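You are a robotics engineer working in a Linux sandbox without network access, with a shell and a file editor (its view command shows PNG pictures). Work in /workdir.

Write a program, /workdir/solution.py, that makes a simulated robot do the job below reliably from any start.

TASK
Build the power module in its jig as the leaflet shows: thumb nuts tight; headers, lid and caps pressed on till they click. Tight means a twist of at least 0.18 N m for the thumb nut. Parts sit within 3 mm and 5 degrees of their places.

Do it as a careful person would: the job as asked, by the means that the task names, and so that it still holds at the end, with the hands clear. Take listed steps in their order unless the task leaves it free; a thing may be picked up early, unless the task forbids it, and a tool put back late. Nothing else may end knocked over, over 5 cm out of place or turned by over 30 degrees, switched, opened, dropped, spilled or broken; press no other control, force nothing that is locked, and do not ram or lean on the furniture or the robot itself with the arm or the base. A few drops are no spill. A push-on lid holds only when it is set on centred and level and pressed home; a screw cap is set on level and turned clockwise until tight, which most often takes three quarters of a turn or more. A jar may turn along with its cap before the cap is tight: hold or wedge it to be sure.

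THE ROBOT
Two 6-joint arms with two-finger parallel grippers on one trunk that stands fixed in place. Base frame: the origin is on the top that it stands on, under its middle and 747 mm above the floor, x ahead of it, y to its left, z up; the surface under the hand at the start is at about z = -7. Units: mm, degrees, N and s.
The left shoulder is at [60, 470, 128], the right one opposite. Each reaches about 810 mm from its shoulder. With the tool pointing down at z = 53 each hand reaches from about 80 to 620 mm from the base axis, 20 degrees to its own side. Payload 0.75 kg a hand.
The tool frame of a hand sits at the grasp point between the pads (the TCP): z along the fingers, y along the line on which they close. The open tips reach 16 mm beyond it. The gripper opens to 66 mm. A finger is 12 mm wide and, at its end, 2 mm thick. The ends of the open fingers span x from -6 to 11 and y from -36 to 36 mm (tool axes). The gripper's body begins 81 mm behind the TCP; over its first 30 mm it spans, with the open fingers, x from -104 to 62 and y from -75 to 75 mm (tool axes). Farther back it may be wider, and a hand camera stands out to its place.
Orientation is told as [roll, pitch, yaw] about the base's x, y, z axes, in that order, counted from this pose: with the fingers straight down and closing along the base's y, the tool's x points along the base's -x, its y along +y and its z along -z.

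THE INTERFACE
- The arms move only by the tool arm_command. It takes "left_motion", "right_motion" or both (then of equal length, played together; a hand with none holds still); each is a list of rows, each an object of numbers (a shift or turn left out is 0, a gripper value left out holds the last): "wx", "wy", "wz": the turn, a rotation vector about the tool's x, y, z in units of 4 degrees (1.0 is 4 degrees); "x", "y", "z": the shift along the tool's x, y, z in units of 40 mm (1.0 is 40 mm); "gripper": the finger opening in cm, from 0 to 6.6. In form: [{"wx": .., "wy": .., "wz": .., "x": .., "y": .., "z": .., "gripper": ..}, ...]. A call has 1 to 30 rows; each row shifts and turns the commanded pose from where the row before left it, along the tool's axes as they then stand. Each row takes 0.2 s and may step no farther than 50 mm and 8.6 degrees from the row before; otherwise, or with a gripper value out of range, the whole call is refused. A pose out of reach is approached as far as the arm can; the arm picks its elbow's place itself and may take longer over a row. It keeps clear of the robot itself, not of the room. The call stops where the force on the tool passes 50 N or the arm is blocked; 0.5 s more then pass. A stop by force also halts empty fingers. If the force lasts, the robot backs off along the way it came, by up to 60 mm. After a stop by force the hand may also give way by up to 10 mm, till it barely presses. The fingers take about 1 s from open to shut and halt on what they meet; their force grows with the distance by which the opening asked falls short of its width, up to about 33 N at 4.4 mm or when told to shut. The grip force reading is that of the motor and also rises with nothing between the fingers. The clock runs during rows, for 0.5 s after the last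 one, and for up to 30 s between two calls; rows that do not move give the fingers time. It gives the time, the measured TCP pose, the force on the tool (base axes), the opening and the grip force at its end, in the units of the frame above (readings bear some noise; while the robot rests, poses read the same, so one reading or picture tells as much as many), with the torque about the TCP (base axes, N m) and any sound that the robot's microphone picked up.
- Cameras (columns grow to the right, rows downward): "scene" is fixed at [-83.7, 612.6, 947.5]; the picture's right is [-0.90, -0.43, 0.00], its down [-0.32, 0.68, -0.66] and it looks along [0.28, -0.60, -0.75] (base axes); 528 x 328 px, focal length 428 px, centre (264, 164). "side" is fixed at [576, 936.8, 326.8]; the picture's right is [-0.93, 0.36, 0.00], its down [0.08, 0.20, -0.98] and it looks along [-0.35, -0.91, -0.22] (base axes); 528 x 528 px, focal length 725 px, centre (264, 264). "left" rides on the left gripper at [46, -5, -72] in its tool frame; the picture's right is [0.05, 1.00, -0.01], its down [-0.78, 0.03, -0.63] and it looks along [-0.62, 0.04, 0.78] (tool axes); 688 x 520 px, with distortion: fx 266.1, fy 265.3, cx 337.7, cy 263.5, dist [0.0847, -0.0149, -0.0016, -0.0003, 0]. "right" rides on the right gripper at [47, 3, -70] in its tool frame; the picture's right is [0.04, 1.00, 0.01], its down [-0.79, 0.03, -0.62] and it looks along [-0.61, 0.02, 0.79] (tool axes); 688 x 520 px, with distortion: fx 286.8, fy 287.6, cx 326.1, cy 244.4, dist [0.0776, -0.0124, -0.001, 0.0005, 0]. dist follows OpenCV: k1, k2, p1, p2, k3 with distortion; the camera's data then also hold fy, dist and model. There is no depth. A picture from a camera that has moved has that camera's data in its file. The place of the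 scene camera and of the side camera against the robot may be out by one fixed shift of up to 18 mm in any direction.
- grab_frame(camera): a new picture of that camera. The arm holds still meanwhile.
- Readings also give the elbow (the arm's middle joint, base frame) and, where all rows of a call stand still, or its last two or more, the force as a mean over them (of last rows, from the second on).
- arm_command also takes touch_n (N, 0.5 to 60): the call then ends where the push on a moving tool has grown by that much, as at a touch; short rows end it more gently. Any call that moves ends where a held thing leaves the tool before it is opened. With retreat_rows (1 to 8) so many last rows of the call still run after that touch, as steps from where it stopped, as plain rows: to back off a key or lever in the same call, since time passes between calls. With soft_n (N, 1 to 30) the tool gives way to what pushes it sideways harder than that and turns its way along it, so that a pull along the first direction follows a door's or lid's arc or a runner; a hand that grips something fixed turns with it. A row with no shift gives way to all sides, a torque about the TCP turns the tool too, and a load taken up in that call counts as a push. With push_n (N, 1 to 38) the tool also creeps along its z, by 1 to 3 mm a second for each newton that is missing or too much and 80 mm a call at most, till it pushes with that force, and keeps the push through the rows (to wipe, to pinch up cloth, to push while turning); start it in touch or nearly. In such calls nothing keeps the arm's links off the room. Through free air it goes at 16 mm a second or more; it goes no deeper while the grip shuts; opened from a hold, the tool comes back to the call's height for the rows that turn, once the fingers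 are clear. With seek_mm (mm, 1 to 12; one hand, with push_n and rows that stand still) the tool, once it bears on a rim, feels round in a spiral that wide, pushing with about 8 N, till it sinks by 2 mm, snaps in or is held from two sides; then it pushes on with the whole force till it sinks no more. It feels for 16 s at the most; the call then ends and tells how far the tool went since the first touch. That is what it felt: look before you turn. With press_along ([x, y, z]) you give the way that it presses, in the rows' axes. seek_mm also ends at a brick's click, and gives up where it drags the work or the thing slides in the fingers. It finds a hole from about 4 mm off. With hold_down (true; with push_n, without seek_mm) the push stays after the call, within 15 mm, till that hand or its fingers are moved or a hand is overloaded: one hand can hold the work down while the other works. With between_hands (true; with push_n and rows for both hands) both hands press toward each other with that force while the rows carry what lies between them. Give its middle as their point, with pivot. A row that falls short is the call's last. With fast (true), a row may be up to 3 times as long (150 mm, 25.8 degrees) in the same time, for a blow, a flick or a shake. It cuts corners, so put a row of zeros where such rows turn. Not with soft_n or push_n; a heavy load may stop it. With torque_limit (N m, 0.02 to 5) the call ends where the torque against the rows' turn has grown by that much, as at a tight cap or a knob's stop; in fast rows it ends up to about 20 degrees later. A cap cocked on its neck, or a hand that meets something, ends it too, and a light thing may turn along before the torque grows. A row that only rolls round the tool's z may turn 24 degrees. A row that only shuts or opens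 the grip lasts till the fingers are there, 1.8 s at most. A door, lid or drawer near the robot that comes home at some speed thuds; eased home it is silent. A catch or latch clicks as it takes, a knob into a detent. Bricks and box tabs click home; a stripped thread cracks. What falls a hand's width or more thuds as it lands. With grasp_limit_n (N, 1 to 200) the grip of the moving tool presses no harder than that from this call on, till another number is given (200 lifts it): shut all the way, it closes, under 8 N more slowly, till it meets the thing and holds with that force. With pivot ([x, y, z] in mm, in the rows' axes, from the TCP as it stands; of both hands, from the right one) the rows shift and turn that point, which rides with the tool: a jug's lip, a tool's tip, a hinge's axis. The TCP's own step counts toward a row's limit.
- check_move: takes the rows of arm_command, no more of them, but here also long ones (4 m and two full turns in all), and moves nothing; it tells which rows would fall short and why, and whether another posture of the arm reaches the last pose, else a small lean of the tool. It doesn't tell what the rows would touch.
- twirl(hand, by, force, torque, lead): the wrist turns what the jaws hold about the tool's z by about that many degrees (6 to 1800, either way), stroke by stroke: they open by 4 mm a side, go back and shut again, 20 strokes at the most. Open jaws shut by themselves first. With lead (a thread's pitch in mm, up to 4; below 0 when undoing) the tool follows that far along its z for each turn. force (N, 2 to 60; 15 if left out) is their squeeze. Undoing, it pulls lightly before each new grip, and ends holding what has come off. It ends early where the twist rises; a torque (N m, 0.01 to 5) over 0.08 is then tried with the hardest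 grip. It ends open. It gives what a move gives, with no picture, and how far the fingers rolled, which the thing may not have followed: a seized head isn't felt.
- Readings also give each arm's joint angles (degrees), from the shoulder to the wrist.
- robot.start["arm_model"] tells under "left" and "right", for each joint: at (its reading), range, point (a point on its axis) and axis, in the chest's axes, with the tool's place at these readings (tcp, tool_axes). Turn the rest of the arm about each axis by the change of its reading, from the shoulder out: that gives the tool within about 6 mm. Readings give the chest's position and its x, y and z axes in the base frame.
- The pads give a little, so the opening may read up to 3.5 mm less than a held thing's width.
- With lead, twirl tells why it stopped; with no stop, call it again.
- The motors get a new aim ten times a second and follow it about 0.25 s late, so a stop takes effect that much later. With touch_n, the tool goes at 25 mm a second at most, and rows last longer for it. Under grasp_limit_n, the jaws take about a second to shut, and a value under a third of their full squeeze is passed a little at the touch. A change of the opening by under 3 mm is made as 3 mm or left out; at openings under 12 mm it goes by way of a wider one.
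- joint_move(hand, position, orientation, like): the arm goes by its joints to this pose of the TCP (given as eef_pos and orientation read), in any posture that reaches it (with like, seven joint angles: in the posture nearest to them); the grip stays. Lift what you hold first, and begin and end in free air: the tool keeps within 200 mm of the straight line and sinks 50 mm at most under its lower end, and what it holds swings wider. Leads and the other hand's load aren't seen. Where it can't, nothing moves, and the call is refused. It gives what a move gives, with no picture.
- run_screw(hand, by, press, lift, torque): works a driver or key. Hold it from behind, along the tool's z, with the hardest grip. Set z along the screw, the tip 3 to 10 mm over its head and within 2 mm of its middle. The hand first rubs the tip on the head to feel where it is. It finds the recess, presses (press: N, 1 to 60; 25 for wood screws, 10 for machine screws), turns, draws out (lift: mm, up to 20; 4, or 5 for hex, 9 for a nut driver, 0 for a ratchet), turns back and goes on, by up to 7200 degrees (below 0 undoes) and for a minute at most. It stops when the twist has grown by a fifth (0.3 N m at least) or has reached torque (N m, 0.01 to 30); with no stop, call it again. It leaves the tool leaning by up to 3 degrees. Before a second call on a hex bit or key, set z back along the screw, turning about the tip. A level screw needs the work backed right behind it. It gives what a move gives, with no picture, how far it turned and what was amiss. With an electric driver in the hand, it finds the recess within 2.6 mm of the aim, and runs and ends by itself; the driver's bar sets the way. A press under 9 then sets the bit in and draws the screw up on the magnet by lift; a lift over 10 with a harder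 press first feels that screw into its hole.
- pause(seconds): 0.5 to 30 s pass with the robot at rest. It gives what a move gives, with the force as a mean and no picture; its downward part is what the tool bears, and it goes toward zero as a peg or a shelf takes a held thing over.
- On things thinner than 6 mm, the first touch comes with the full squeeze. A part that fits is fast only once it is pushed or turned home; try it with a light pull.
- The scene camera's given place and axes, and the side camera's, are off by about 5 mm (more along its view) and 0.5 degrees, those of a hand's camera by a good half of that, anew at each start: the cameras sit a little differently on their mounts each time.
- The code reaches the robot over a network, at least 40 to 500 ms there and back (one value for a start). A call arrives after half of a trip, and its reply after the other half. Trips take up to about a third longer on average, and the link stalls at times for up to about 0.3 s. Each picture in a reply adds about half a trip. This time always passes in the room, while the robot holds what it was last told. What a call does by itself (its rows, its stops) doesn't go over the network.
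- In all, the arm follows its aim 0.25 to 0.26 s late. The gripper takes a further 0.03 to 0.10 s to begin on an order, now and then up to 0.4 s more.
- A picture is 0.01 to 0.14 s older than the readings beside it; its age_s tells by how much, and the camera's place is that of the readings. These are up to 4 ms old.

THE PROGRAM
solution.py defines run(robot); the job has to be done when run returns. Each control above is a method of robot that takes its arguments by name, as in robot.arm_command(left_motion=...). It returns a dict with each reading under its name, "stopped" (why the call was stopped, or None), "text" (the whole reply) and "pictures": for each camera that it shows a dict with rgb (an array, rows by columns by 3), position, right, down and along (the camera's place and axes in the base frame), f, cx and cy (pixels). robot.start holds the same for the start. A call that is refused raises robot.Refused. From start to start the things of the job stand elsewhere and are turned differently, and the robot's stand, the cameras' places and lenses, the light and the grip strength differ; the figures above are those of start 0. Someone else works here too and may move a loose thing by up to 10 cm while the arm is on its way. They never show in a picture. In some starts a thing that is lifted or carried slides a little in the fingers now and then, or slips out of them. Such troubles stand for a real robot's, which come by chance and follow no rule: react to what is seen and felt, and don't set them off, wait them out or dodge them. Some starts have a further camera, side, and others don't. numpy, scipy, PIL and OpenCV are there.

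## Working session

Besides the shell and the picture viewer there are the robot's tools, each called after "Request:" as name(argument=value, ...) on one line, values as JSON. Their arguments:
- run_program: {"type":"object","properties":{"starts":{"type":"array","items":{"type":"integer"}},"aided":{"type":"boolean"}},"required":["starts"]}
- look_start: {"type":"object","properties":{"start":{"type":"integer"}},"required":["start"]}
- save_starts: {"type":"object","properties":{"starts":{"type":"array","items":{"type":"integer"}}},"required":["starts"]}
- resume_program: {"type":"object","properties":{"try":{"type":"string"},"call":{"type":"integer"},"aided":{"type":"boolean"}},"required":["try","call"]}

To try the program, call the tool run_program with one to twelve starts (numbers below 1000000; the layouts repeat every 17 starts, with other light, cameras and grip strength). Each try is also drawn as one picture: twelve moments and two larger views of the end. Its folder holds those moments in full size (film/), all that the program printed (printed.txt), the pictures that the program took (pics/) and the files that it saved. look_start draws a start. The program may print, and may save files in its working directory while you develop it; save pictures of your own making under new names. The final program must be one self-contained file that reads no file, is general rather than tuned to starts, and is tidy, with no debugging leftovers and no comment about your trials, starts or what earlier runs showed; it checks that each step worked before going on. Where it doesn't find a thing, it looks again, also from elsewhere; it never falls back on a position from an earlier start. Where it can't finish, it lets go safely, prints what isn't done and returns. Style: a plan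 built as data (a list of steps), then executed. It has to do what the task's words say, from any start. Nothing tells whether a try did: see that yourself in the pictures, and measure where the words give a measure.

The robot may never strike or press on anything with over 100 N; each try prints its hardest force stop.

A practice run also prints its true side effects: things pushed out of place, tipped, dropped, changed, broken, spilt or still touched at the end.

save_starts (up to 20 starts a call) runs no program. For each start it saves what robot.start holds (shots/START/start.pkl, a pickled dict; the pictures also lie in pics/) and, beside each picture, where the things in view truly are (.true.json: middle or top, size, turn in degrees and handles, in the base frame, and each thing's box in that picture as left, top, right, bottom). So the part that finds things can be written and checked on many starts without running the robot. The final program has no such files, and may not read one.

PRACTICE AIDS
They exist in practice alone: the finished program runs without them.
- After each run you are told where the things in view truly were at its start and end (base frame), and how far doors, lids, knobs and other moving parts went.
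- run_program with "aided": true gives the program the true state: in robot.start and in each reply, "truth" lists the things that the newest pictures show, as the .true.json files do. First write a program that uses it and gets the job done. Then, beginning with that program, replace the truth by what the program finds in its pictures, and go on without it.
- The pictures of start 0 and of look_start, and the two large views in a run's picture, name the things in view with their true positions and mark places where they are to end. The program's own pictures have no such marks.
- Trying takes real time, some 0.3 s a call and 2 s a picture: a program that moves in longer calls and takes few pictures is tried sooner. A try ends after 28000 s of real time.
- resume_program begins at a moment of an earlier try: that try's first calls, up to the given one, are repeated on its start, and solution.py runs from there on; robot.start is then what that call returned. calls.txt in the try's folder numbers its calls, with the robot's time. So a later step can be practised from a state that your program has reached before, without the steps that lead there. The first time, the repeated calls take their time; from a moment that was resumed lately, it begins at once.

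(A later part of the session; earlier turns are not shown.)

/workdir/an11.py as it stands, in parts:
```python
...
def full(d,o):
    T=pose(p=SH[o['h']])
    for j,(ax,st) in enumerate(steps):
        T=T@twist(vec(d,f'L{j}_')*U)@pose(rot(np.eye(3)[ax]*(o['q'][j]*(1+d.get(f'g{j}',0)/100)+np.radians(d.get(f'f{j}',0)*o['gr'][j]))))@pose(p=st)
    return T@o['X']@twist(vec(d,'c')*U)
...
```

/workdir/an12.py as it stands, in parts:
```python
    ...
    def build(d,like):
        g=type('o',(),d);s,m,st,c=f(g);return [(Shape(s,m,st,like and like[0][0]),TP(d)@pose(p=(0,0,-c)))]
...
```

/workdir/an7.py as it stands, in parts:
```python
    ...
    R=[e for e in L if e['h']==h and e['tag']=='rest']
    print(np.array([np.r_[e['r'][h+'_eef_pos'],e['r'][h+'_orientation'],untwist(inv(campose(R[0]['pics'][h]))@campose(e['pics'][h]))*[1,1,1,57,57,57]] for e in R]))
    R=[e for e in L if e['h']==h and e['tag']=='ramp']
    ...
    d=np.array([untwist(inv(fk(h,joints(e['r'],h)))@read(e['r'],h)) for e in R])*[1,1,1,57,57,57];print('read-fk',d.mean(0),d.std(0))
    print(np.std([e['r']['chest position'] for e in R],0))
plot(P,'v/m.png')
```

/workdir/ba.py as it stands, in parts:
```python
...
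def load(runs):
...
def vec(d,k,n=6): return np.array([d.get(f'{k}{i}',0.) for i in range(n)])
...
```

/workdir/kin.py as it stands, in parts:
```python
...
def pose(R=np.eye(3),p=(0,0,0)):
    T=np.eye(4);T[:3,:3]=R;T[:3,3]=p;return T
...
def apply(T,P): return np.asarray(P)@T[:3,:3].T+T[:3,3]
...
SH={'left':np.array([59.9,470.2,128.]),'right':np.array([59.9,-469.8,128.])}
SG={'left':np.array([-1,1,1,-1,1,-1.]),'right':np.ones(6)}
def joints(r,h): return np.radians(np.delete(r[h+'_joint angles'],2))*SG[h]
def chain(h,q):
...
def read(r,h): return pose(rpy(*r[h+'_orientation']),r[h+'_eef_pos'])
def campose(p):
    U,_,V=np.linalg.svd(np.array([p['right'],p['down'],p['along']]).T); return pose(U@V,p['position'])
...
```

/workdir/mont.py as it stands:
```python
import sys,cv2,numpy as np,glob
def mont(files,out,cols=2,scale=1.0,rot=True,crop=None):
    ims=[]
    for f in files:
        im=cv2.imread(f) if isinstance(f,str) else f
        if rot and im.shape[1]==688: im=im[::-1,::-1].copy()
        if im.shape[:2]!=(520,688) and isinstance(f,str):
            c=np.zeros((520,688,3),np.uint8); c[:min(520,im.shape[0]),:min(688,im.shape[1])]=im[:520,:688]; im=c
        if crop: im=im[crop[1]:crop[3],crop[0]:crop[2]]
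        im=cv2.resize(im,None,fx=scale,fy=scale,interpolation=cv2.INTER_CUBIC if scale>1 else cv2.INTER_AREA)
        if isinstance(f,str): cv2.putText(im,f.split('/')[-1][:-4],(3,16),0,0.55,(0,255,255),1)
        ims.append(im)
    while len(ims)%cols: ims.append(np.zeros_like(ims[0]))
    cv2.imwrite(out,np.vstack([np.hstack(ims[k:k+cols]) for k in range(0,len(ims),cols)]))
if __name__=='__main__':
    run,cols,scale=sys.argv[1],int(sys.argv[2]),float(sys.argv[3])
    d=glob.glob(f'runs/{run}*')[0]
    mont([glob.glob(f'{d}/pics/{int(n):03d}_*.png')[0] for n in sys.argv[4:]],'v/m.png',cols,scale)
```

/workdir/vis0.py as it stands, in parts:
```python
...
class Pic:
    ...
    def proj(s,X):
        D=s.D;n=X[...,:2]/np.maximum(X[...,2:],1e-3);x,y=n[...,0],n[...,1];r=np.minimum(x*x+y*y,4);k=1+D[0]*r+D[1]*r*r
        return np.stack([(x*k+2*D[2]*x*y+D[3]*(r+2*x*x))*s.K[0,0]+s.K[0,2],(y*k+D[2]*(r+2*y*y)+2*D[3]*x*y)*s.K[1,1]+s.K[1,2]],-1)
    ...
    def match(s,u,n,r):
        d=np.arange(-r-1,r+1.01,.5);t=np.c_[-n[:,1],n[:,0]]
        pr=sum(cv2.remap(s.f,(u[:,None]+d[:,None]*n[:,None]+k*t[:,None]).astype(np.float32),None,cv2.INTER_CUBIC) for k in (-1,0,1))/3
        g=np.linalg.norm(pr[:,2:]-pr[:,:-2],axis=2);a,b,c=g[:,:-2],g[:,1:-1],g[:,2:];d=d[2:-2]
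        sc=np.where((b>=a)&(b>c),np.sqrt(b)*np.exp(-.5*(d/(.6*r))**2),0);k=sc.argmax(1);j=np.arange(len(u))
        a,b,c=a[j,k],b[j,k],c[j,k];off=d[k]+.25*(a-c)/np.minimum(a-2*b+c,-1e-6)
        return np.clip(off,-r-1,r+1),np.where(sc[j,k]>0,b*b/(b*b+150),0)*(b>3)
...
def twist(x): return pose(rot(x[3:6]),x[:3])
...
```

View /workdir/v/m.png

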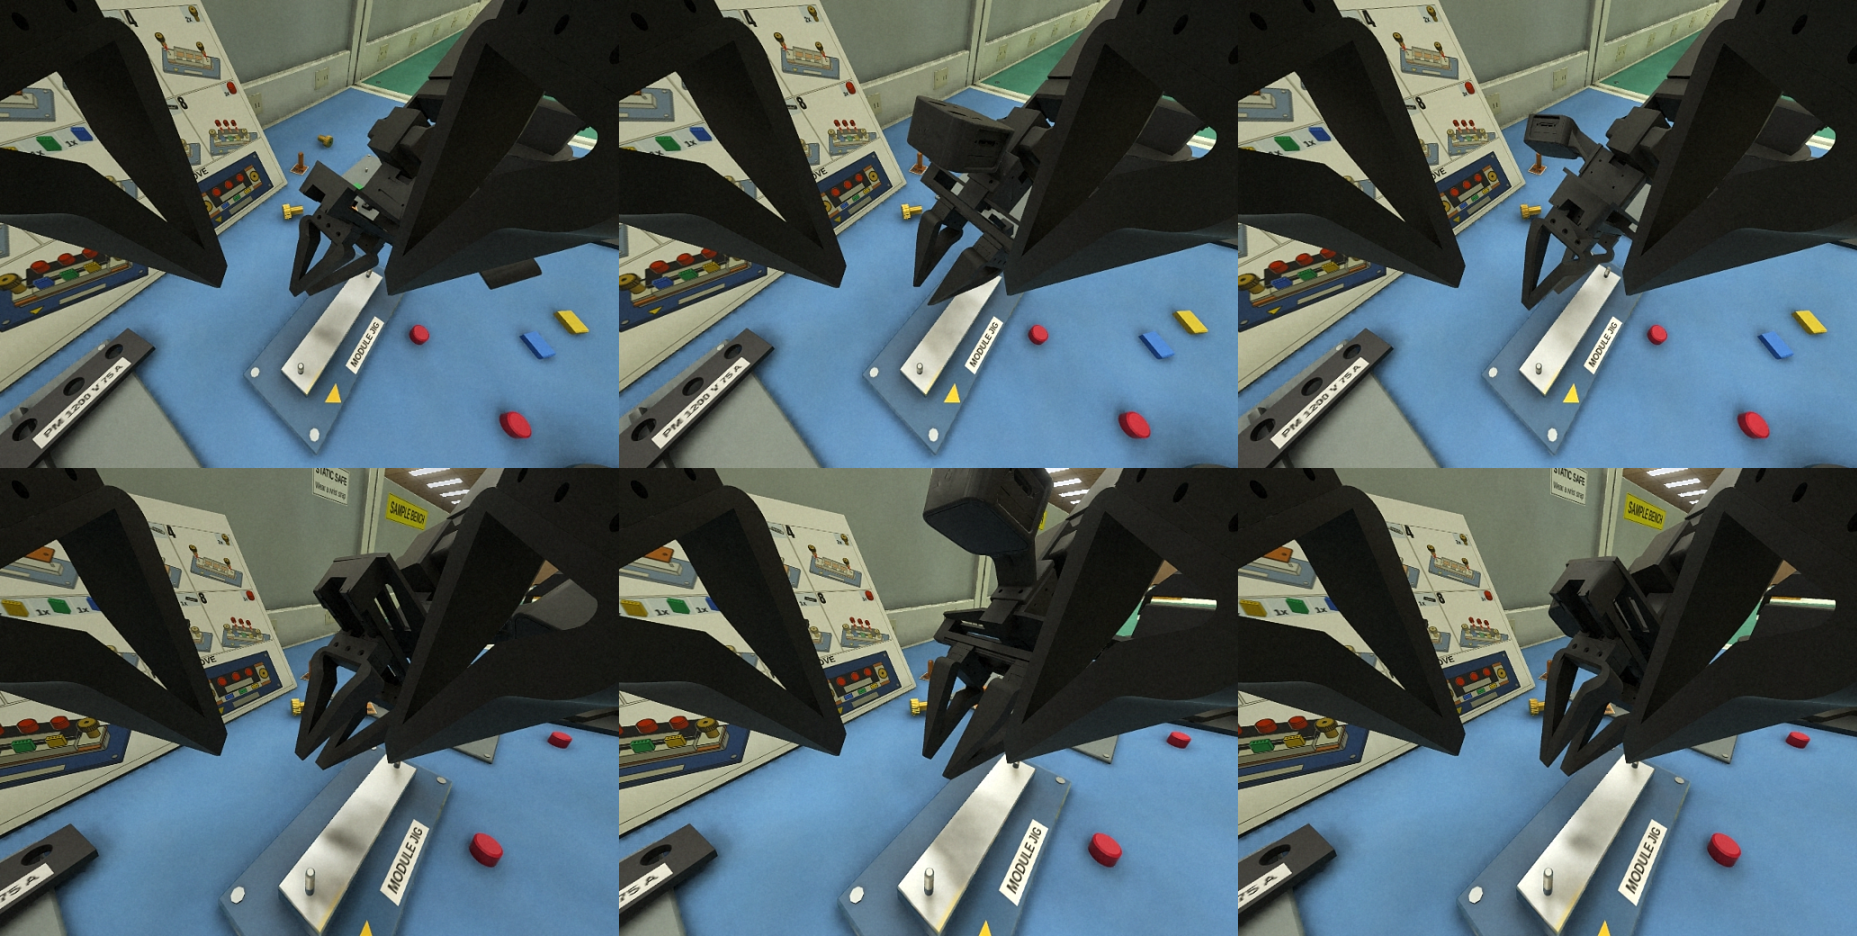

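```bash
cd /workdir; cat > an16.py <<'E'
from ba import *
from mont import mont
d=pickle.load(open('par2.pkl','rb'))
def true(h,T): return pose(p=SH[h])@twist(vec(d,h+'b')*U)@pose(p=-SH[h])@fk(h,ik(h,T)+np.radians(vec(d,h+'o')))
L=pickle.load(open('runs/007_start0/log.pkl','rb'))
def carve(xs,ys,zs,sel):
    G=np.stack(np.meshgrid(xs,ys,zs,indexing='ij'),-1).astype(np.float32);n=np.zeros(G.shape[:3])
    for e in L:
        r=e['r']
        if not sel(r['right_grip_width']): continue
        p=Pic(e['pic']);T=read(r,'left');M=inv(true('left',T)@inv(T)@p.C@twist(vec(d,'leftc')*U))@true('right',read(r,'right'))
        u=p.proj(apply(M,G)).astype(np.float32).reshape(len(xs),-1,2)
        n+=cv2.remap(cv2.GaussianBlur(p.rgb.max(2),(0,0),.5),u,None,cv2.INTER_LINEAR).reshape(n.shape)>82
    return n<=1
print({round(e['r']['right_grip_width'],1) for e in L})
xs=np.arange(-25,45,.5);ys=np.arange(-45,45,.5);zs=np.array([18,17,16,15,14,12,8,4,0,-5,-10,-20,-30,-40,-50,-55,-60,-65,-70.])
O=carve(xs,ys,zs,lambda w:w<30)
for k,z in enumerate(zs):
    s=''
    for side in (ys>0,ys<0):
        i,j=np.nonzero(O[:,side,k])
        if len(i): s+=' | x %.1f %.1f y %.1f %.1f'%(xs[i].min(),xs[i].max(),abs(ys[side][j]).min(),abs(ys[side][j]).max())
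    print(z,s)
mont([np.dstack([cv2.resize(O[:,:,k].astype(np.uint8)*200+30,None,fx=1,fy=1)]*3) for k in (4,6,8,10,11,12,13,14,16)],'v/m1.png',9,1,False)
xs=np.arange(-120,80,2.);ys=np.arange(-100,100,2.);zs=np.arange(-180,20,2.)
ims=[]
for sel in (lambda w:w<30,lambda w:w>30):
  O=carve(xs,ys,zs,sel)
  for ax in (1,0):
    im=cv2.resize(np.dstack([np.where(O.any(ax),np.clip(O.sum(ax)*5+80,0,255),0).T.astype(np.uint8)]*3),(405,405),interpolation=0)
    for k in range(0,10): im[int(k*40.5),:,2]=160;im[:,int(k*40.5),2]=160
    ims.append(im)
cv2.imwrite('v/m.png',np.vstack([np.hstack(ims),cv2.imread('v/m1.png')]))
L5=pickle.load(open('runs/005_start0/log.pkl','rb'));D=[e for e in L5 if e['tag']=='down']
for e in (D[15],D[28],D[31]): T=true('right',read(e['r'],'right'));print(T[2])
print({k:round(v,2) for k,v in d.items() if k in('jz','zt','zb','tz')})
E
OMP_NUM_THREADS=1 python3 an16.py
```

```text
{24.4, 65.9, 23.7}
18.0 
17.0 
16.0 
15.0  | x -1.0 8.0 y 13.0 13.5 | x -1.0 8.0 y 12.5 13.5
14.0  | x -1.5 8.5 y 13.0 14.0 | x -1.5 8.5 y 12.5 14.0
12.0  | x -2.5 9.0 y 12.5 15.0 | x -2.5 9.0 y 12.5 15.0
8.0  | x -4.0 10.0 y 13.0 17.0 | x -4.5 9.5 y 13.0 17.0
4.0  | x -5.5 11.0 y 13.5 18.5 | x -6.0 10.5 y 13.0 18.5
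0.0  | x -7.0 11.5 y 14.0 20.5 | x -7.5 11.5 y 13.5 20.5
-5.0  | x -9.0 13.0 y 14.0 22.5 | x -9.5 12.5 y 14.0 23.0
-10.0  | x -11.0 14.0 y 14.5 25.0 | x -11.5 13.5 y 14.5 25.0
-20.0  | x -15.0 16.0 y 15.5 29.5 | x -15.5 15.5 y 15.0 29.5
-30.0  | x -19.0 18.5 y 16.0 34.0 | x -19.0 18.5 y 16.0 34.0
-40.0  | x -22.5 22.0 y 17.0 37.5 | x -23.5 22.5 y 16.5 37.0
-50.0  | x -25.0 28.0 y 18.0 38.5 | x -25.0 28.0 y 18.0 38.5
-55.0  | x -25.0 26.0 y 19.0 39.0 | x -25.0 27.5 y 18.5 39.0
-60.0  | x -22.5 22.0 y 18.5 41.0 | x -22.0 23.0 y 19.0 41.0
-65.0  | x -20.5 20.5 y 19.5 41.5 | x -21.0 20.0 y 19.5 41.0
-70.0  | x -20.0 22.0 y 18.0 42.0 | x -23.0 20.0 y 17.5 42.0
[-0.02  0.02 -1.    9.79]
[-0.62  0.04 -0.78 12.01]
[-0.63  0.04 -0.78 11.97]
{'zb': 6, 'zt': np.float64(19.69), 'jz': np.float64(-2.21), 'tz': np.float64(1.7)}
```

View /workdir/v/m.png

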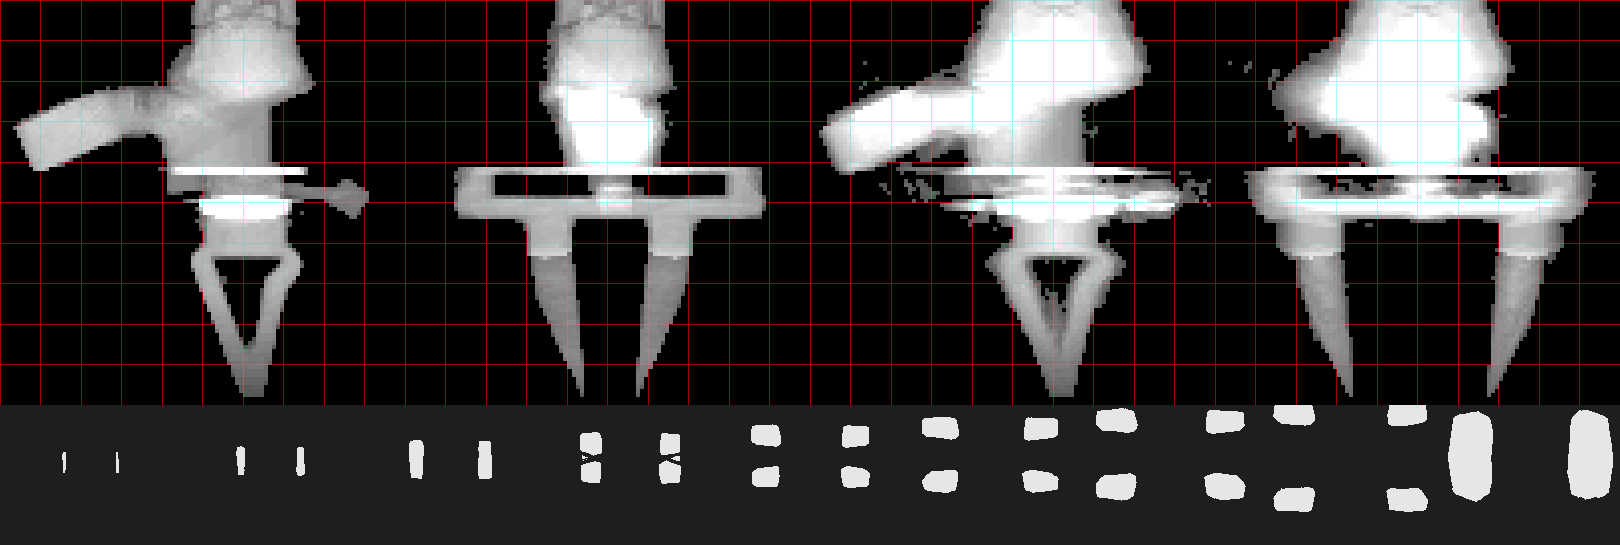

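```bash
cd /workdir
mkdir -p src dev; python3 -c "
import pickle
d=pickle.load(open('par2.pkl','rb'));print({k:round(float(v),2) for k,v in d.items()})
import numpy as np
from kin import *
for i in range(20):
    r=pickle.load(open(f'shots/{i}/start.pkl','rb'))
    print(i,*[np.r_[(X:=inv(read(r,h))@campose(r['pictures'][h]))[:3,3].round(0),np.degrees(np.arctan2(-X[0,2],X[2,2])).round(0),round(r['pictures'][h]['f']),np.round(r[h+'_eef_pos'])] for h in SH])
"
cat > src/10_geometry.py <<'E'
"""Builds the power module in its jig, as the leaflet shows.

The hand cameras first calibrate both arms against the jig. Every part is then found by its
colour, measured by fitting the edges of its model, carried to its seat and checked there.
Lengths are in mm, forces in N; a "place" is a 4 x 4 pose in the base frame.
"""
import itertools
from collections import namedtuple
from dataclasses import dataclass, field

import cv2
import numpy as np

DEG = np.pi / 180
X, Y, Z = np.eye(3)


# ---------------------------------------------------------------- geometry

def unit(v):
    return v / (np.linalg.norm(v, axis=-1, keepdims=True) + 1e-12)


def shift(offset):
    """The pose (or stack of poses) that only shifts."""
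    offset = np.asarray(offset, float)
    pose = np.tile(np.eye(4), offset.shape[:-1] + (1, 1))
    pose[..., :3, 3] = offset
    return pose


def spin(axis, angle):
    """The pose (or stack of poses) that only turns about axis 'x', 'y' or 'z'."""
    i, j = {'x': (1, 2), 'y': (2, 0), 'z': (0, 1)}[axis]
    pose = np.tile(np.eye(4), np.shape(angle) + (1, 1))
    pose[..., i, i] = pose[..., j, j] = np.cos(angle)
    pose[..., j, i], pose[..., i, j] = np.sin(angle), -np.sin(angle)
    return pose


def inv(pose):
    result = pose.copy()
    result[..., :3, :3] = np.swapaxes(pose[..., :3, :3], -1, -2)
    result[..., :3, 3:] = -result[..., :3, :3] @ pose[..., :3, 3:]
    return result


def apply(pose, points):
    """Points moved by one pose, or a list of points moved by each of a stack of poses."""
    moved = np.asarray(points, float) @ np.swapaxes(pose[..., :3, :3], -1, -2)
    return moved + (pose[:3, 3] if pose.ndim == 2 else pose[..., None, :3, 3])


def twist(vector):
    """The pose for a shift and a rotation vector."""
    pose = shift(vector[:3])
    pose[:3, :3] = cv2.Rodrigues(np.asarray(vector[3:6], float))[0]
    return pose


def untwist(pose):
    turn = pose[:3, :3]
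    sine = (turn - turn.T)[[2, 0, 1], [1, 2, 0]] / 2
    angle = np.arctan2(np.linalg.norm(sine), (np.trace(turn) - 1) / 2)
    return np.r_[pose[:3, 3], unit(sine) * angle if angle < 3 else cv2.Rodrigues(turn)[0].ravel()]


def adjoint(pose):
    """Carries a small twist from a pose's own axes to those of its parent."""
    turn = pose[:3, :3]
    return np.block([[turn, np.cross(pose[:3, 3], turn.T).T], [np.zeros((3, 3)), turn]])


def angle_between(a, b):
    return np.arccos(np.clip((unit(a) * unit(b)).sum(-1), -1, 1))


def grid(*axes):
    """Every combination of the given values, one flat array for each axis."""
    return [a.ravel() for a in np.meshgrid(*[np.asarray(a, float) for a in axes], indexing='ij')]


def around(count):
    return np.arange(count) * 2 * np.pi / count


DOWN = spin('y', np.pi)


# ---------------------------------------------------------------- shapes

Disc = namedtuple('Disc', 'diameter x y', defaults=(0, 0))
Solid = namedtuple('Solid', 'outline foot top edges', defaults=('top foot side',))
Mark = namedtuple('Mark', 'outline height facing', defaults=(1,))


def box(length, width, x=0, y=0):
    return np.array([[-1, -1], [1, -1], [1, 1], [-1, 1]]) * [length / 2, width / 2] + [x, y]


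def at_height(points, z):
    return np.c_[points, np.full(len(points), float(z))]


def trace(outline, step):
    """Points along a disc or an anticlockwise polygon, with their outward normals."""
    if isinstance(outline, Disc):
        angles = around(max(10, int(np.pi * outline.diameter / min(step, 2.5))))
        normals = np.c_[np.cos(angles), np.sin(angles)]
        return outline[1:] + outline.diameter / 2 * normals, normals
    points, normals = [], []
    for a, b in zip(outline, np.roll(outline, -1, 0)):
        count = max(3, int(np.linalg.norm(b - a) / step))
        points.append(a + np.outer((np.arange(count) + .75) / (count + .5), b - a))
        normals.append(np.tile(unit(b - a)[::-1] * [1, -1], (count, 1)))
    return np.vstack(points), np.vstack(normals)


class Hull:
    """A union of convex bodies, each given by its planes (outward normal, distance)."""

    def __init__(self, bodies):
        self.planes = np.vstack(bodies)
        self.first = np.cumsum([0] + [len(body) for body in bodies[:-1]])

    def distance(self, points):
        beyond = points @ self.planes[:, :3].T - self.planes[:, 3]
        return np.maximum.reduceat(beyond, self.first, 1).min(1)

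    def hides(self, points, eye, grow=-.15):
        """Whether the hull lies between each point and the eye."""
        beyond = points @ self.planes[:, :3].T - self.planes[:, 3] - grow
        slope = (eye - points) @ self.planes[:, :3].T
        slope[abs(slope) < 1e-9] = 1e-9
        enter = np.maximum.reduceat(np.where(slope < 0, -beyond / slope, 0), self.first, 1)
        leave = np.minimum.reduceat(np.where(slope > 0, -beyond / slope, 1), self.first, 1)
        return (np.maximum(enter, 0) < np.minimum(leave, 1)).any(1)


class Shape(Hull):
    """A model made of upright prisms and flat marks, with the edges that a camera sees."""

    def __init__(self, solids, marks=(), step=3, scale=1.):
        bodies, skin, edges, rounds = [], [], [np.zeros((0, 12))], [np.zeros((0, 5))]
        for outline, foot, top, shown in solids:
            points, normals = trace(outline, step)
            out = at_height(normals, 0)
            for name, z, facing in (('top', top, Z), ('foot', foot, -Z)):
                skin.append(at_height(points[::4], z))
                if name in shown:
                    edges.append(np.c_[at_height(points, z), np.cross(Z, out), out, 0 * out + facing])
            count = int((top - foot) / step) if 'side' in shown else 0
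            heights = foot + (top - foot) * (np.arange(count) + .75) / (count + .5)
            if isinstance(outline, Disc):
                rounds += [[[outline.x, outline.y, outline.diameter / 2, z, way]] for z in heights for way in (-1, 1)]
                walls = np.c_[np.cos(around(12)), np.sin(around(12))]
                reach = walls @ outline[1:] + .485 * outline.diameter
            else:
                walls = unit(np.roll(outline, -1, 0) - outline)[:, ::-1] * [1, -1]
                reach = (walls * outline).sum(1)
                out = at_height(walls, 0)
                edges += [np.c_[at_height(outline, z), 0 * out + Z, out, np.roll(out, 1, 0)] for z in heights]
            bodies.append(np.vstack([np.c_[at_height(walls, 0), reach], [0, 0, 1, top], [0, 0, -1, -foot]]))
        for outline, z, facing in marks:
            points, normals = trace(outline, step)
            out = at_height(normals, 0)
            edges.append(np.c_[at_height(points, z), np.cross(Z, out), 0 * out + facing * Z, 0 * out + facing * Z])
        super().__init__(bodies)
        self.edges, self.rounds, self.skin = np.vstack(edges), np.vstack(rounds), np.vstack(skin) * scale
        self.planes[:, 3] *= scale
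        self.edges[:, :3] *= scale
        self.rounds[:, :4] *= scale
        self.low, self.high = self.skin.min(0), self.skin.max(0)
        self.middle = (self.low + self.high) / 2

    def seen_from(self, eye):
        """The edge points that an eye sees, and the way that the edge runs at each."""
        points, along, face, other_face = np.split(self.edges, 4, 1)
        sight = unit(eye - points)
        facing = np.maximum((sight * face).sum(1), (sight * other_face).sum(1)) > .08
        x, y, radius, z, way = self.rounds.T
        bearing = np.arctan2(eye[1] - y, eye[0] - x)
        bearing += way * np.arccos(radius / np.maximum(radius, np.hypot(eye[0] - x, eye[1] - y)))
        limbs = np.c_[x + radius * np.cos(bearing), y + radius * np.sin(bearing), z]
        points, along = np.vstack([points[facing], limbs]), np.vstack([along[facing], 0 * limbs + Z])
        seen = (abs((unit(eye - points) * along).sum(1)) < .97) & ~self.hides(points, eye)
        return points[seen], along[seen]


@dataclass(eq=False)
class Thing:
    name: str
    shape: Hull
    place: np.ndarray

    @property
    def middle(self):
        return apply(self.place, self.shape.middle)

    def hides(self, points, eye, grow):
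        local = inv(self.place)
        return self.shape.hides(apply(local, points), apply(local, eye), grow)
E
cat > build.py <<'E'
import glob,sys
code='\n\n'.join(open(f).read().rstrip()+'\n' for f in sorted(glob.glob('/workdir/src/*.py')))
open('/workdir/sol.py','w').write(code)
for d in sys.argv[1:]: code+='\n\n'+open(f'/workdir/dev/{d}.py').read()
if sys.argv[1:]: code='import os\nos.environ["OMP_NUM_THREADS"]=os.environ["OPENBLAS_NUM_THREADS"]="1"\n'+code
open('/workdir/solution.py','w').write(code);compile(code,'solution.py','exec');print(len(code.split('\n')),'lines')
E
```

```text
{'sx': 94.94, 'sy': 37.98, 'sd': 8.07, 'zs': 7.18, 'zb': 6.0, 'bl': 158.11, 'bw': 32.62, 'zt': 19.69, 'st': 68.37, 'sdia': 5.64, 'sz': 36.0, 'lw': 66.67, 'lh': 12.54, 'ly': -38.0, 'tx': -61.72, 'tw': 19.51, 'ty0': -32.13, 'ty1': -44.81, 'jx': 256.18, 'jy': -70.89, 'jz': -2.21, 'ja': -104.2, 'jr': 0.0, 'jp': 0.0, 'righto0': 0.0, 'rightc0': 0.43, 'righto1': -0.55, 'rightc1': -3.84, 'righto2': -0.17, 'rightc2': -3.02, 'righto3': 0.9, 'rightc3': -0.27, 'righto4': -1.06, 'rightc4': 0.12, 'righto5': 2.56, 'rightc5': 0.09, 'lefto0': 1.1, 'leftc0': -1.9, 'lefto1': 0.1, 'leftc1': -1.79, 'lefto2': -0.53, 'leftc2': -5.04, 'lefto3': -2.72, 'leftc3': 0.12, 'lefto4': 0.65, 'leftc4': -0.14, 'lefto5': 4.77, 'leftc5': -0.09, 'kw': 26.53, 'kd': 17.04, 'kx': 269.89, 'kp': 57.1, 'ky': 73.47, 'tz': 1.7, 'kz': 7.36, 'rw': 7.05, 'rl': 240.66, 'rx': -270.19, 'rp': 35.93, 'ry': 59.54, 'rz': 9.2, 'td': 5.33, 'lx': -269.9, 'lsx': 98.04, 'lyy': 55.12, 'lsy': 128.06, 'tzs': 3.52, 'qx': 269.96, 'qsx': 93.23, 'qy': 45.12, 'qsy': 112.09, 'qlw': 56.81, 'qlh': 9.93, 'qly': -66.72, 'lW': 207.7, 'lD': 267.34, 'qW': 197.49, 'qD': 234.89, 'pd': 2.67, 'px': 269.89, 'pp': 33.3, 'py': 130.55, 'pz': 9.31, 'leftb0': -0.03, 'leftb1':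 1.69, 'leftb2': -0.69, 'leftb3': -0.29, 'leftb4': 0.17, 'leftf1': 0.0, 'leftf2': 0.0, 'leftf3': -0.11, 'leftf4': -0.15, 'rightb0': -0.06, 'rightb1': -1.72, 'rightb2': 0.74, 'rightb3': -0.02, 'rightb4': 0.58, 'rightf1': 0.0, 'rightf2': -0.01, 'rightf3': -0.01, 'rightf4': -0.01}
0 [ 44.  -5. -71.  39. 266. 396. 472. 268.] [  47.    3.  -70.   38.  287.  347. -395.  275.]
1 [ 47.  -7. -70.  38. 310. 287.  -4. 215.] [  49.    3.  -71.   35.  332.  368. -472.  250.]
2 [ 52.  -6. -72.  32. 274. 350.  42. 220.] [  56.    3.  -75.   32.  263.  274. -224.  319.]
3 [ 49.   0. -73.  31. 317. 394. 470. 256.] [  51.    1.  -69.   34.  302.  362. -402.  262.]
4 [ 50.  -8. -69.  33. 319. 396. 468. 275.] [  53.   -2.  -72.   35.  276.  389. -367.  282.]
5 [ 46.   2. -71.  40. 328. 348.  51. 220.] [  48.    7.  -73.   31.  270.  294. -196.  266.]
6 [ 54.  -1. -73.  32. 317. 287.  15. 215.] [  46.    6.  -72.   39.  290.  341. -240.  248.]
7 [ 54. -10. -74.  36. 275. 343.  79. 217.] [  51.   -2.  -71.   38.  328.  317. -153.  218.]
8 [ 54.   2. -73.  39. 281. 324. 140. 251.] [  46.    1.  -73.   35.  318.  313. -163.  224.]
9 [ 49.  -4. -69.  31. 261. 396. 472. 291.] [  46.    8.  -72.   36.  312.  338. -437.  298.]
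10 [ 45.  -7. -71.  37. 308. 339.  98. 219.] [  53.   -2.  -75.   30.  330.  311. -165.  220.]
11 [ 44.   1. -69.  39. 298. 341.  88. 217.] [  45.    5.  -72.   39.  264.  353. -222.  241.]
12 [ 52.   2. -70.  38. 294. 328. 130. 217.] [  51.    1.  -72.   37.  286.  310. -168.  260.]
13 [ 54.   1. -70.  30. 319. 344.  76. 218.] [  49.    8.  -73.   31.  267.  285. -210.  297.]
14 [ 53.  -5. -71.  39. 266. 344.  75. 222.] [  55.    4.  -75.   33.  278.  350. -228.  224.]
15 [ 48.  -7. -69.  37. 338. 286.  18. 222.] [  56.   -0.  -75.   39.  306.  333. -252.  225.]
16 [ 52.  -6. -74.  33. 334. 324. 141. 214.] [  48.    4.  -73.   30.  290.  305. -176.  240.]
17 [ 48.  -0. -72.  35. 300. 287.   1. 214.] [  51.    3.  -71.   37.  282.  338. -324.  255.]
18 [ 53.   1. -72.  30. 324. 287.  12. 215.] [  48.    4.  -72.   31.  263.  334. -467.  250.]
19 [ 49.  -5. -72.  36. 286. 281.  65. 274.] [  55.    3.  -75.   40.  292.  277. -221.  303.]
```

```bash
cd /workdir; cat > src/20_hand.py <<'E'
# ---------------------------------------------------------------- the hand's shape

# Sections of a finger in tool axes: z, least and greatest x, inner and outer y beyond half the opening.
FINGER = np.array([[15.7, -1.2, 8.5, .2, 1.9], [0, -7.5, 11.8, 1.4, 8.7], [-20, -15.5, 16.2, 3, 17.7],
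                   [-40, -23.2, 22.5, 4.5, 25.5], [-50, -25, 28, 5.8, 26.7], [-72, -21, 21, 7, 30]])
TIP = np.array([3.6, 0, 15.7])


def finger_corners(depths, opening, grow=0.):
    """Corners of both fingers' sections at the given tool z: [finger, section, corner, xyz]."""
    z, x0, x1, y0, y1 = [np.interp(depths, FINGER[::-1, 0], column[::-1]) for column in FINGER.T]
    corners = np.stack([np.c_[x, y + opening / 2, z + grow]
                        for x in (x0 - grow, x1 + grow) for y in (y0 - grow, y1 + grow)], 1)
    return np.stack([corners, corners * [1, -1, 1]])


def hand_balls(opening):
    """Balls (x, y, z, radius) in tool axes that cover the fingers, the hand and the wrist."""
    corners = finger_corners([15.7, 12, 8, 4, 0, -6, -13, -21, -30, -40, -50, -62], opening)
    fingers = np.concatenate([corners, (corners[:, :, :2] + corners[:, :, 2:]) / 2], 2).reshape(-1, 3)
    rail = [(x, y, -85, 19) for x in (-11, 11) for y in range(-64, 65, 16)]
    camera = [(52, y, -80, 14) for y in (-5, 5)]
    bracket = [(x, y, z, 19) for x, z in ((-97, -111), (-78, -121), (-55, -124), (-30, -105)) for y in (-11, 11)]
    wrist = [(0, 0, z, 42) for z in (-130, -165, -200)]
    return np.vstack([np.c_[fingers, np.clip(-fingers[:, 2] / 15, 0, 4)], rail, camera, bracket, wrist])
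E
cat > src/30_vision.py <<'E'
# ---------------------------------------------------------------- pictures and model fitting

class Picture:
    """A hand camera's picture, with the arm's state when it was taken."""

    def __init__(self, raw, arm):
        self.rgb = np.ascontiguousarray(raw['rgb'], np.uint8)
        self.smooth = cv2.GaussianBlur(self.rgb, (0, 0), .6)
        self.lens = np.array([[raw['f'], 0, raw['cx']], [0, raw.get('fy', raw['f']), raw['cy']], [0, 0, 1]])
        self.distortion = np.array(raw.get('dist', np.zeros(5)), float)
        self.arm, self.opening = arm, arm.opening
        self.joints = (arm.joints + arm.joints_read_at(camera_pose(raw) @ inv(arm.mount))) / 2
        self.blind = self.finger_mask(.7 if arm.calibrated else 7)

    @property
    def camera(self):
        return self.arm.tool_at(self.joints) @ self.arm.eye

    def project(self, points):
        """Pixels of points that are given in the camera's axes."""
        k1, k2, p1, p2 = self.distortion[:4]
        x, y = np.moveaxis(points[..., :2] / np.maximum(points[..., 2:], 1e-3), -1, 0)
        r = np.minimum(x * x + y * y, 4)
        bulge = 1 + k1 * r + k2 * r * r
        bent = np.stack([x * bulge + 2 * p1 * x * y + p2 * (r + 2 * x * x),
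                         y * bulge + 2 * p2 * x * y + p1 * (r + 2 * y * y)], -1)
        return bent * self.lens.diagonal()[:2] + self.lens[:2, 2]

    def on_level(self, pixels, z):
        """Where the rays through these pixels come down to height z; nan where they don't."""
        pixels = np.asarray(pixels, float).reshape(-1, 1, 2)
        flat = cv2.undistortPointsIter(pixels, self.lens, self.distortion, None, None, (3, 20, 1e-6))
        camera = self.camera
        rays = unit(at_height(flat[:, 0], 1)) @ camera[:3, :3].T
        return camera[:3, 3] + rays * (z - camera[2, 3]) / np.where(rays[:, 2:] < -.1, rays[:, 2:], np.nan)

    def finger_mask(self, grow):
        mask = np.pad(np.zeros(np.subtract(self.rgb.shape[:2], 6), np.uint8), 3, constant_values=1)
        corners = finger_corners([15.7, 8, 0, -10, -20, -30, -40, -50, -72], self.opening, grow)
        for finger in self.project(apply(inv(self.arm.eye), corners)):
            for pair in zip(finger, finger[1:]):
                cv2.fillConvexPoly(mask, cv2.convexHull(np.rint(np.vstack(pair)).astype(np.int32)), 1)
        return mask

    def is_blind(self, pixels):
        rows, columns = self.blind.shape
        column, row = np.moveaxis(np.rint(np.clip(pixels, 0, [columns - 1, rows - 1])).astype(int), -1, 0)
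        return self.blind[row, column] > 0

    def colours_at(self, points):
        """The colours at a sheet of points in the base frame; nan where they are out of sight."""
        pixels = self.project(apply(inv(self.camera), points))
        colours = cv2.remap(self.rgb, pixels.astype(np.float32), None, cv2.INTER_LINEAR).astype(np.float32)
        colours[self.is_blind(pixels)] = np.nan
        return colours

    def edge_field(self):
        """At each pixel the direction of the edge there, as a doubled angle; near zero where it is plain."""
        gx, gy = [cv2.Sobel(self.smooth, cv2.CV_32F, a, 1 - a, scale=1 / 8) for a in (1, 0)]
        total = np.ones((1, 3), np.float32)
        a, b = cv2.transform(gx * gx - gy * gy, total), cv2.transform(2 * gx * gy, total)
        return np.dstack([a, b]) * ((self.blind == 0) / (cv2.magnitude(a, b) + 60))[..., None]

    def nearest_edges(self, pixels, normals, radius):
        """How far along each normal the likeliest edge lies, and how distinct it is (0 to 1)."""
        steps = np.arange(-radius - 1, radius + 1.01, .5)
        lines = pixels[:, None] + steps[:, None] * normals[:, None]
        aside = normals[:, None, ::-1] * [1, -1]
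        profile = sum(cv2.remap(self.smooth, np.float32(lines + k * aside), None, cv2.INTER_CUBIC) / 3
                      for k in (-1, 0, 1))
        slope = np.linalg.norm(profile[:, 3:] - profile[:, :-3], axis=2) / 1.5
        before, peak, after, steps = slope[:, :-2], slope[:, 1:-1], slope[:, 2:], steps[2:-3] + .25
        usable = (peak >= before) & (peak > after) & (peak > 2.5) & ~self.is_blind(lines[:, 2:-3])
        merit = usable * np.sqrt(peak) * np.exp(-.5 * (steps / (.6 * radius)) ** 2)
        best = np.arange(len(pixels)), merit.argmax(1)
        before, peak, after = before[best], peak[best], after[best]
        between = np.clip(.25 * (before - after) / np.minimum(before - 2 * peak + after, -1e-6), -.5, .5)
        return steps[best[1]] + between, usable[best] * peak ** 2 / (peak ** 2 + 40)


View = namedtuple('View', 'picture camera slack', defaults=(.01,))
Fit = namedtuple('Fit', 'place score count information')


def camera_pose(raw):
    left, _, right = np.linalg.svd(np.array([raw['right'], raw['down'], raw['along']]).T)
    pose = shift(raw['position'])
    pose[:3, :3] = left @ right
    return pose


def visible_edges(view, shape, place, others=()):
    """The model's edge points that a view shows, with their pixels and their normals in the picture."""
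    eye, to_camera = view.camera[:3, 3], inv(view.camera)
    points, along = shape.seen_from(apply(inv(place), eye))
    points, along = apply(place, points), along @ place[:3, :3].T
    pixels = view.picture.project(apply(to_camera, points))
    runs = unit(view.picture.project(apply(to_camera, points + .1 * along)) - pixels)
    seen = ~view.picture.is_blind(pixels) & (apply(to_camera, points)[:, 2] > 10)
    for other in others:
        if seen.any():
            seen[seen] = ~other.hides(points[seen] + 1.5 * unit(eye - points[seen]), eye, .3)
    return points[seen], pixels[seen], runs[seen, ::-1] * [1, -1]


def best_slide(edge_field, pixels, normals, reach):
    """The shift in the picture that lays the model's edges best on the edges there, and how well."""
    steps = np.arange(-reach, reach + 1, max(1, reach // 8))
    slides = np.c_[tuple(grid(steps, steps))].astype(int)
    rows, columns = edge_field.shape[:2]
    at = np.clip(np.rint(pixels).astype(int) + slides[:, None], 0, [columns - 1, rows - 1])
    doubled = np.c_[normals[:, 0] ** 2 - normals[:, 1] ** 2, 2 * normals.prod(1)]
    agreement = edge_field.reshape(-1, 2).take(at @ [1, columns], 0).reshape(len(slides), -1) @ doubled.ravel()
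    return slides[agreement.argmax()], agreement.max() / (len(pixels) + 10)


def fit(shape, start, views, spread, radii=(4, 3, 2, 2), others=(), slide=0):
    """Moves a model from its start place until its edges lie on those in the views.

    spread tells how far the start may be out: mm along, and degrees about, the frame's axes.
    Each view may besides be out by its own slack. With slide, each picture is first searched
    that many pixels around.
    """
    centre = apply(start, shape.middle)
    prior = np.diag((np.array(spread) * [1, 1, 1, DEG, DEG, DEG]) ** -2.)
    place, total, slacks = start, np.zeros(6), np.zeros((len(views), 3))
    for radius in radii:
        matches = {}
        for index, view in enumerate(views):
            points, pixels, normals = visible_edges(view, shape, shift(slacks[index]) @ place, others)
            if len(points) < 10:
                continue
            jump = np.zeros(2)
            if slide:
                field_of_edges = cv2.GaussianBlur(view.picture.edge_field(), (0, 0), max(1, slide / 12))
                jump = best_slide(field_of_edges, pixels, normals, slide)[0]
            offset, weight = view.picture.nearest_edges(pixels + jump, normals, radius)
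            nudged = view.picture.project(apply(inv(view.camera), points + .01 * np.eye(3)[:, None]))
            slope = 100 * ((nudged - pixels) * normals).sum(2).T
            slope = np.c_[slope, np.cross(points - centre - total[:3], slope)]
            matches[index] = [slope, offset + normals @ jump + slope[:, :3] @ slacks[index], weight, offset]
        if not matches:
            return Fit(start, 0., 0, prior * 0)
        for _ in range(4):
            information, pull, coupled = prior * 0, -prior @ total, {}
            for index, (slope, offset, weight, error) in matches.items():
                weighted = slope.T * (4 * weight / (1 + (error / (.3 * radius)) ** 2) ** 2)
                block, drive = weighted @ slope, weighted @ offset
                give = np.linalg.inv(block[:3, :3] + np.eye(3) / views[index].slack ** 2)
                information = information + block - block[:, :3] @ give @ block[:3]
                pull += drive - block[:, :3] @ give @ drive[:3]
                coupled[index] = give, block, drive
            step = np.linalg.solve(information + prior, pull)
            for index, (give, block, drive) in coupled.items():
                slacks[index] = give @ (drive[:3] - block[:3] @ step)
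                slope, offset = matches[index][:2]
                matches[index][3] = offset - slope @ step - slope[:, :3] @ slacks[index]
        pivot = shift(centre + total[:3])
        place, total, slide = pivot @ twist(step) @ inv(pivot) @ place, total + step, 0
    weight, error = [np.concatenate([match[k] for match in matches.values()]) for k in (2, 3)]
    return Fit(place, (weight / (1 + (error / .8) ** 4)).mean(), len(weight), information)


def sweep(shape, guesses, view, edge_field, reach, keep=3):
    """The few guesses that fit a view best, each shifted on its level to where it does."""
    ranked = []
    for place in guesses:
        points, pixels, normals = visible_edges(view, shape, place)
        if len(points) > 15:
            thin = slice(None, None, 1 + len(points) // 120)
            jump, agreement = best_slide(edge_field, pixels[thin], normals[thin], reach)
            ranked.append((agreement, place, points.mean(0), jump))
    best = []
    for _, place, middle, jump in sorted(ranked, key=lambda entry: -entry[0])[:keep]:
        pixel = view.picture.project(apply(inv(view.camera), middle))
        best.append(shift(np.nan_to_num(view.picture.on_level(pixel + jump, middle[2])[0] - middle)) @ place)
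    return best
E
cat > src/40_arm.py <<'E'
# ---------------------------------------------------------------- the arms

UPPER_ARM, FOREARM, HAND = np.array([59.55, 0, 300]), 300., 199.75
LIMITS = np.array([[-120, -95, 24, -160, 14, -170], [120, 66, 165, 160, 121, 170]]) * DEG
COMPLIANCE = np.array([1, .25, .3, .45, .35, 3]) * DEG / 1000      # radians for each N mm at a joint
SAG = np.array([0, .16, .25, .35, .27, 0]) * DEG / 1000            # the same for the arm's own weight
DEAD_BAND = np.array([.27, .12, .5, .15, .15, .38]) * DEG          # how far friction lets a joint trail
DEAD_BAND_PER_LOAD = np.array([0, .085, 0, 0, 0, 0]) * DEG / 1000


class Trouble(Exception):
    """Something didn't go as planned; the step may be tried anew."""


def links(joints):
    """The six joints' frames and then the tool's, from the shoulder; joints may be a stack."""
    frames, frame = [], np.eye(4)
    for axis, angle, link in zip('zyyzyz', np.moveaxis(joints, -1, 0),
                                 (0 * Z, UPPER_ARM, FOREARM * Z, 0 * Z, HAND * Z, 0 * Z)):
        frames.append(frame @ spin(axis, angle))
        frame = frames[-1] @ shift(link)
    return frames + [frame]


def joints_for(tool):
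    """The joint angles for a tool pose, or a stack of them, from the shoulder; nan if out of reach."""
    x, y, z = np.moveaxis(tool[..., :3, 3] - HAND * tool[..., :3, 2], -1, 0)
    upper, crank = np.linalg.norm(UPPER_ARM), np.arctan2(UPPER_ARM[0], UPPER_ARM[2])
    cosine = (x * x + y * y + z * z - upper ** 2 - FOREARM ** 2) / (2 * upper * FOREARM)
    bend = np.arccos(np.where(abs(cosine) <= 1, cosine, np.nan))
    waist = np.arctan2(y, x)
    lean = np.arctan2(np.hypot(x, y), z) - np.arctan2(FOREARM * np.sin(bend), upper + FOREARM * cosine)
    wrist = spin('y', -lean - bend) @ spin('z', -waist) @ tool
    return np.stack([waist, lean - crank, bend + crank, np.arctan2(wrist[..., 1, 2], wrist[..., 0, 2]),
                     np.arccos(np.clip(wrist[..., 2, 2], -1, 1)), np.arctan2(wrist[..., 2, 1], -wrist[..., 2, 0])], -1)


def joint_axes(frames):
    return np.array([frame[:3, k] for frame, k in zip(frames, (2, 1, 1, 2, 1, 2))])


def torques(frames, point, force):
    """What a force at a point of the hand asks of each joint."""
    levers = point - np.array([frame[:3, 3] for frame in frames[:6]])
    return (np.cross(levers, force) * joint_axes(frames)).sum(1)


def weight_torques(frames, payload):
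    shoulder, elbow, wrist, tool = [frames[k][:3, 3] for k in (1, 2, 4, 6)]
    weights = [(1, 7.8, .32 * shoulder + .68 * elbow), (2, 7.2, .37 * elbow + .63 * wrist),
               (4, 9.4, .51 * wrist + .49 * tool), (4, payload, tool)]
    return sum(torques(frames, point, -weight * Z) * (np.arange(6) <= last) for last, weight, point in weights)


def spare_travel(joints):
    """The least distance of any joint from its limits, in degrees; negative beyond them."""
    return np.nan_to_num(np.minimum(joints - LIMITS[0], LIMITS[1] - joints).min(-1) / DEG, nan=-99)


class Arm:
    """One arm: its readings, its calibration, and motion that allows for sag and friction."""

    def __init__(self, robot, side):
        self.robot, self.side = robot, side
        self.sign = 1 if side == 'left' else -1
        self.shoulder = shift(np.add(robot.start['chest position'], [60, 470 * self.sign, 0]))
        self.errors = np.zeros(18)          # twist of the base, offsets of the joints, twist of the camera
        self.calibrated = False
        self.payload = 0.
        self.trail = np.zeros((3, 6))       # what each joint has lately trailed beyond the model, by direction
        self.way = np.zeros(6, int)
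        self.note(robot.start)
        self.aim = self.reading
        self.mounts = []
        self.photograph()

    def note(self, reply):
        roll, pitch, yaw = np.array(reply[self.side + '_orientation']) * DEG
        self.reading = shift(reply[self.side + '_eef_pos']) @ spin('z', yaw) @ spin('y', pitch) @ spin('x', roll) @ DOWN
        self.joints = self.joints_read_at(self.reading)
        self.opening = reply[self.side + '_grip_width']
        self.reply = reply

    def photograph(self):
        raw = self.robot.grab_frame(camera=self.side)['pictures'][self.side]
        if not self.calibrated:
            self.mounts.append(untwist(inv(self.reading) @ camera_pose(raw)))
            self.mount = twist(np.mean(self.mounts, 0))
        return Picture(raw, self)

    @property
    def base(self):
        return self.shoulder @ twist(self.errors[:6])

    @property
    def eye(self):
        """The camera's true pose in tool axes."""
        return self.mount @ twist(self.errors[12:])

    @property
    def tool(self):
        return self.tool_at(self.joints)

    def joints_read_at(self, reading):
        return joints_for(inv(self.shoulder) @ reading)

    def frames_at(self, joints):
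        return [self.base @ frame for frame in links(joints + self.errors[6:12])]

    def tool_at(self, joints):
        return self.base @ links(joints + self.errors[6:12])[-1]

    def solve(self, tool):
        """The joint readings at which the tool truly has this pose."""
        return joints_for(inv(self.base) @ tool) - self.errors[6:12]

    def command(self, rows, **options):
        """Plays rows; a stop raises Trouble."""
        for first in range(0, len(rows), 30):
            self.note(self.robot.arm_command(**{self.side + '_motion': rows[first:first + 30]}, **options))
            if self.reply['stopped']:
                self.aim = self.reading
                raise Trouble(f'the {self.side} arm stopped: {self.reply["stopped"]}')

    def send(self, aims, rest=0):
        """Commands these joint angles one after the other, then rests for so many rows."""
        rows = []
        if np.isnan(aims).any():
            raise Trouble(f'a pose is out of the {self.side} arm\'s reach')
        for aim in self.shoulder @ links(np.array(aims))[-1]:
            step = untwist(inv(self.aim) @ aim)
            count = int(max(np.linalg.norm(step[:3]) / 49, np.linalg.norm(step[3:]) / (8.5 * DEG))) + 1
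            for k in range(count):
                row = untwist(inv(twist(step * k / count)) @ twist(step * (k + 1) / count))
                rows.append(dict(zip(('x', 'y', 'z', 'wx', 'wy', 'wz'), map(float, row / np.repeat([40, 4 * DEG], 3)))))
            self.aim = aim
        self.command(rows + [{'x': 0.}] * rest)

    def follow(self, path, rest=1):
        """Moves through these joint angles, aiming past each by what the joints will sag and trail."""
        aims, reached = [], self.joints
        self.way = np.zeros(6, int)
        for joints in path:
            moving = abs(joints - reached) > np.array([.03, .05, .08, .1, .12, .15]) * DEG
            self.way = np.where(moving, np.where(joints > reached, 1, -1), self.way)
            reached = np.where(moving, joints, reached)
            load = weight_torques(links(joints), self.payload)
            trail = self.way * (DEAD_BAND + DEAD_BAND_PER_LOAD * abs(load)) + self.trail[self.way, range(6)]
            aims.append(joints - SAG * load + trail)
        self.send(aims, rest)

    def learn(self, wanted, gain):
        """Takes in how far the joints have trailed the last move, which ended in free air."""
        self.trail[self.way, range(6)] += gain * abs(self.way) * np.clip(wanted - self.joints, -.7 * DEG, .7 * DEG)

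    def resync(self):
        """Tells the robot the present aim outright, so that no drift builds up between the rows."""
        aim = self.shoulder @ links(self.joints - SAG * weight_torques(links(self.joints), self.payload))[-1]
        turn = aim @ DOWN
        angles = np.arctan2(turn[2, 1], turn[2, 2]), -np.arcsin(turn[2, 0]), np.arctan2(turn[1, 0], turn[0, 0])
        try:
            self.note(self.robot.joint_move(hand=self.side, position=aim[:3, 3].tolist(),
                                            orientation=np.degrees(angles).tolist(),
                                            like=list(self.reply[self.side + '_joint angles'])))
            self.aim = self.reading if self.reply['stopped'] else aim
        except self.robot.Refused:
            pass

    def line(self, *tools, step=10., rest=1):
        """Moves the tool in straight lines through these true poses, by so many mm a row."""
        path, here = [], self.tool
        for tool in tools:
            move = untwist(inv(here) @ tool)
            count = int(max(np.linalg.norm(move[:3]) / step, np.linalg.norm(move[3:]) / (5 * DEG))) + 1
            path += [here @ twist(move * (k + 1) / count) for k in range(count)]
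            here = tool
        self.follow(self.solve(np.array(path)), rest)

    def grip(self, opening, **options):
        self.command([{'gripper': float(np.clip(opening, 0, 66)) / 10}], **options)
E
```

```text
(no output)
```

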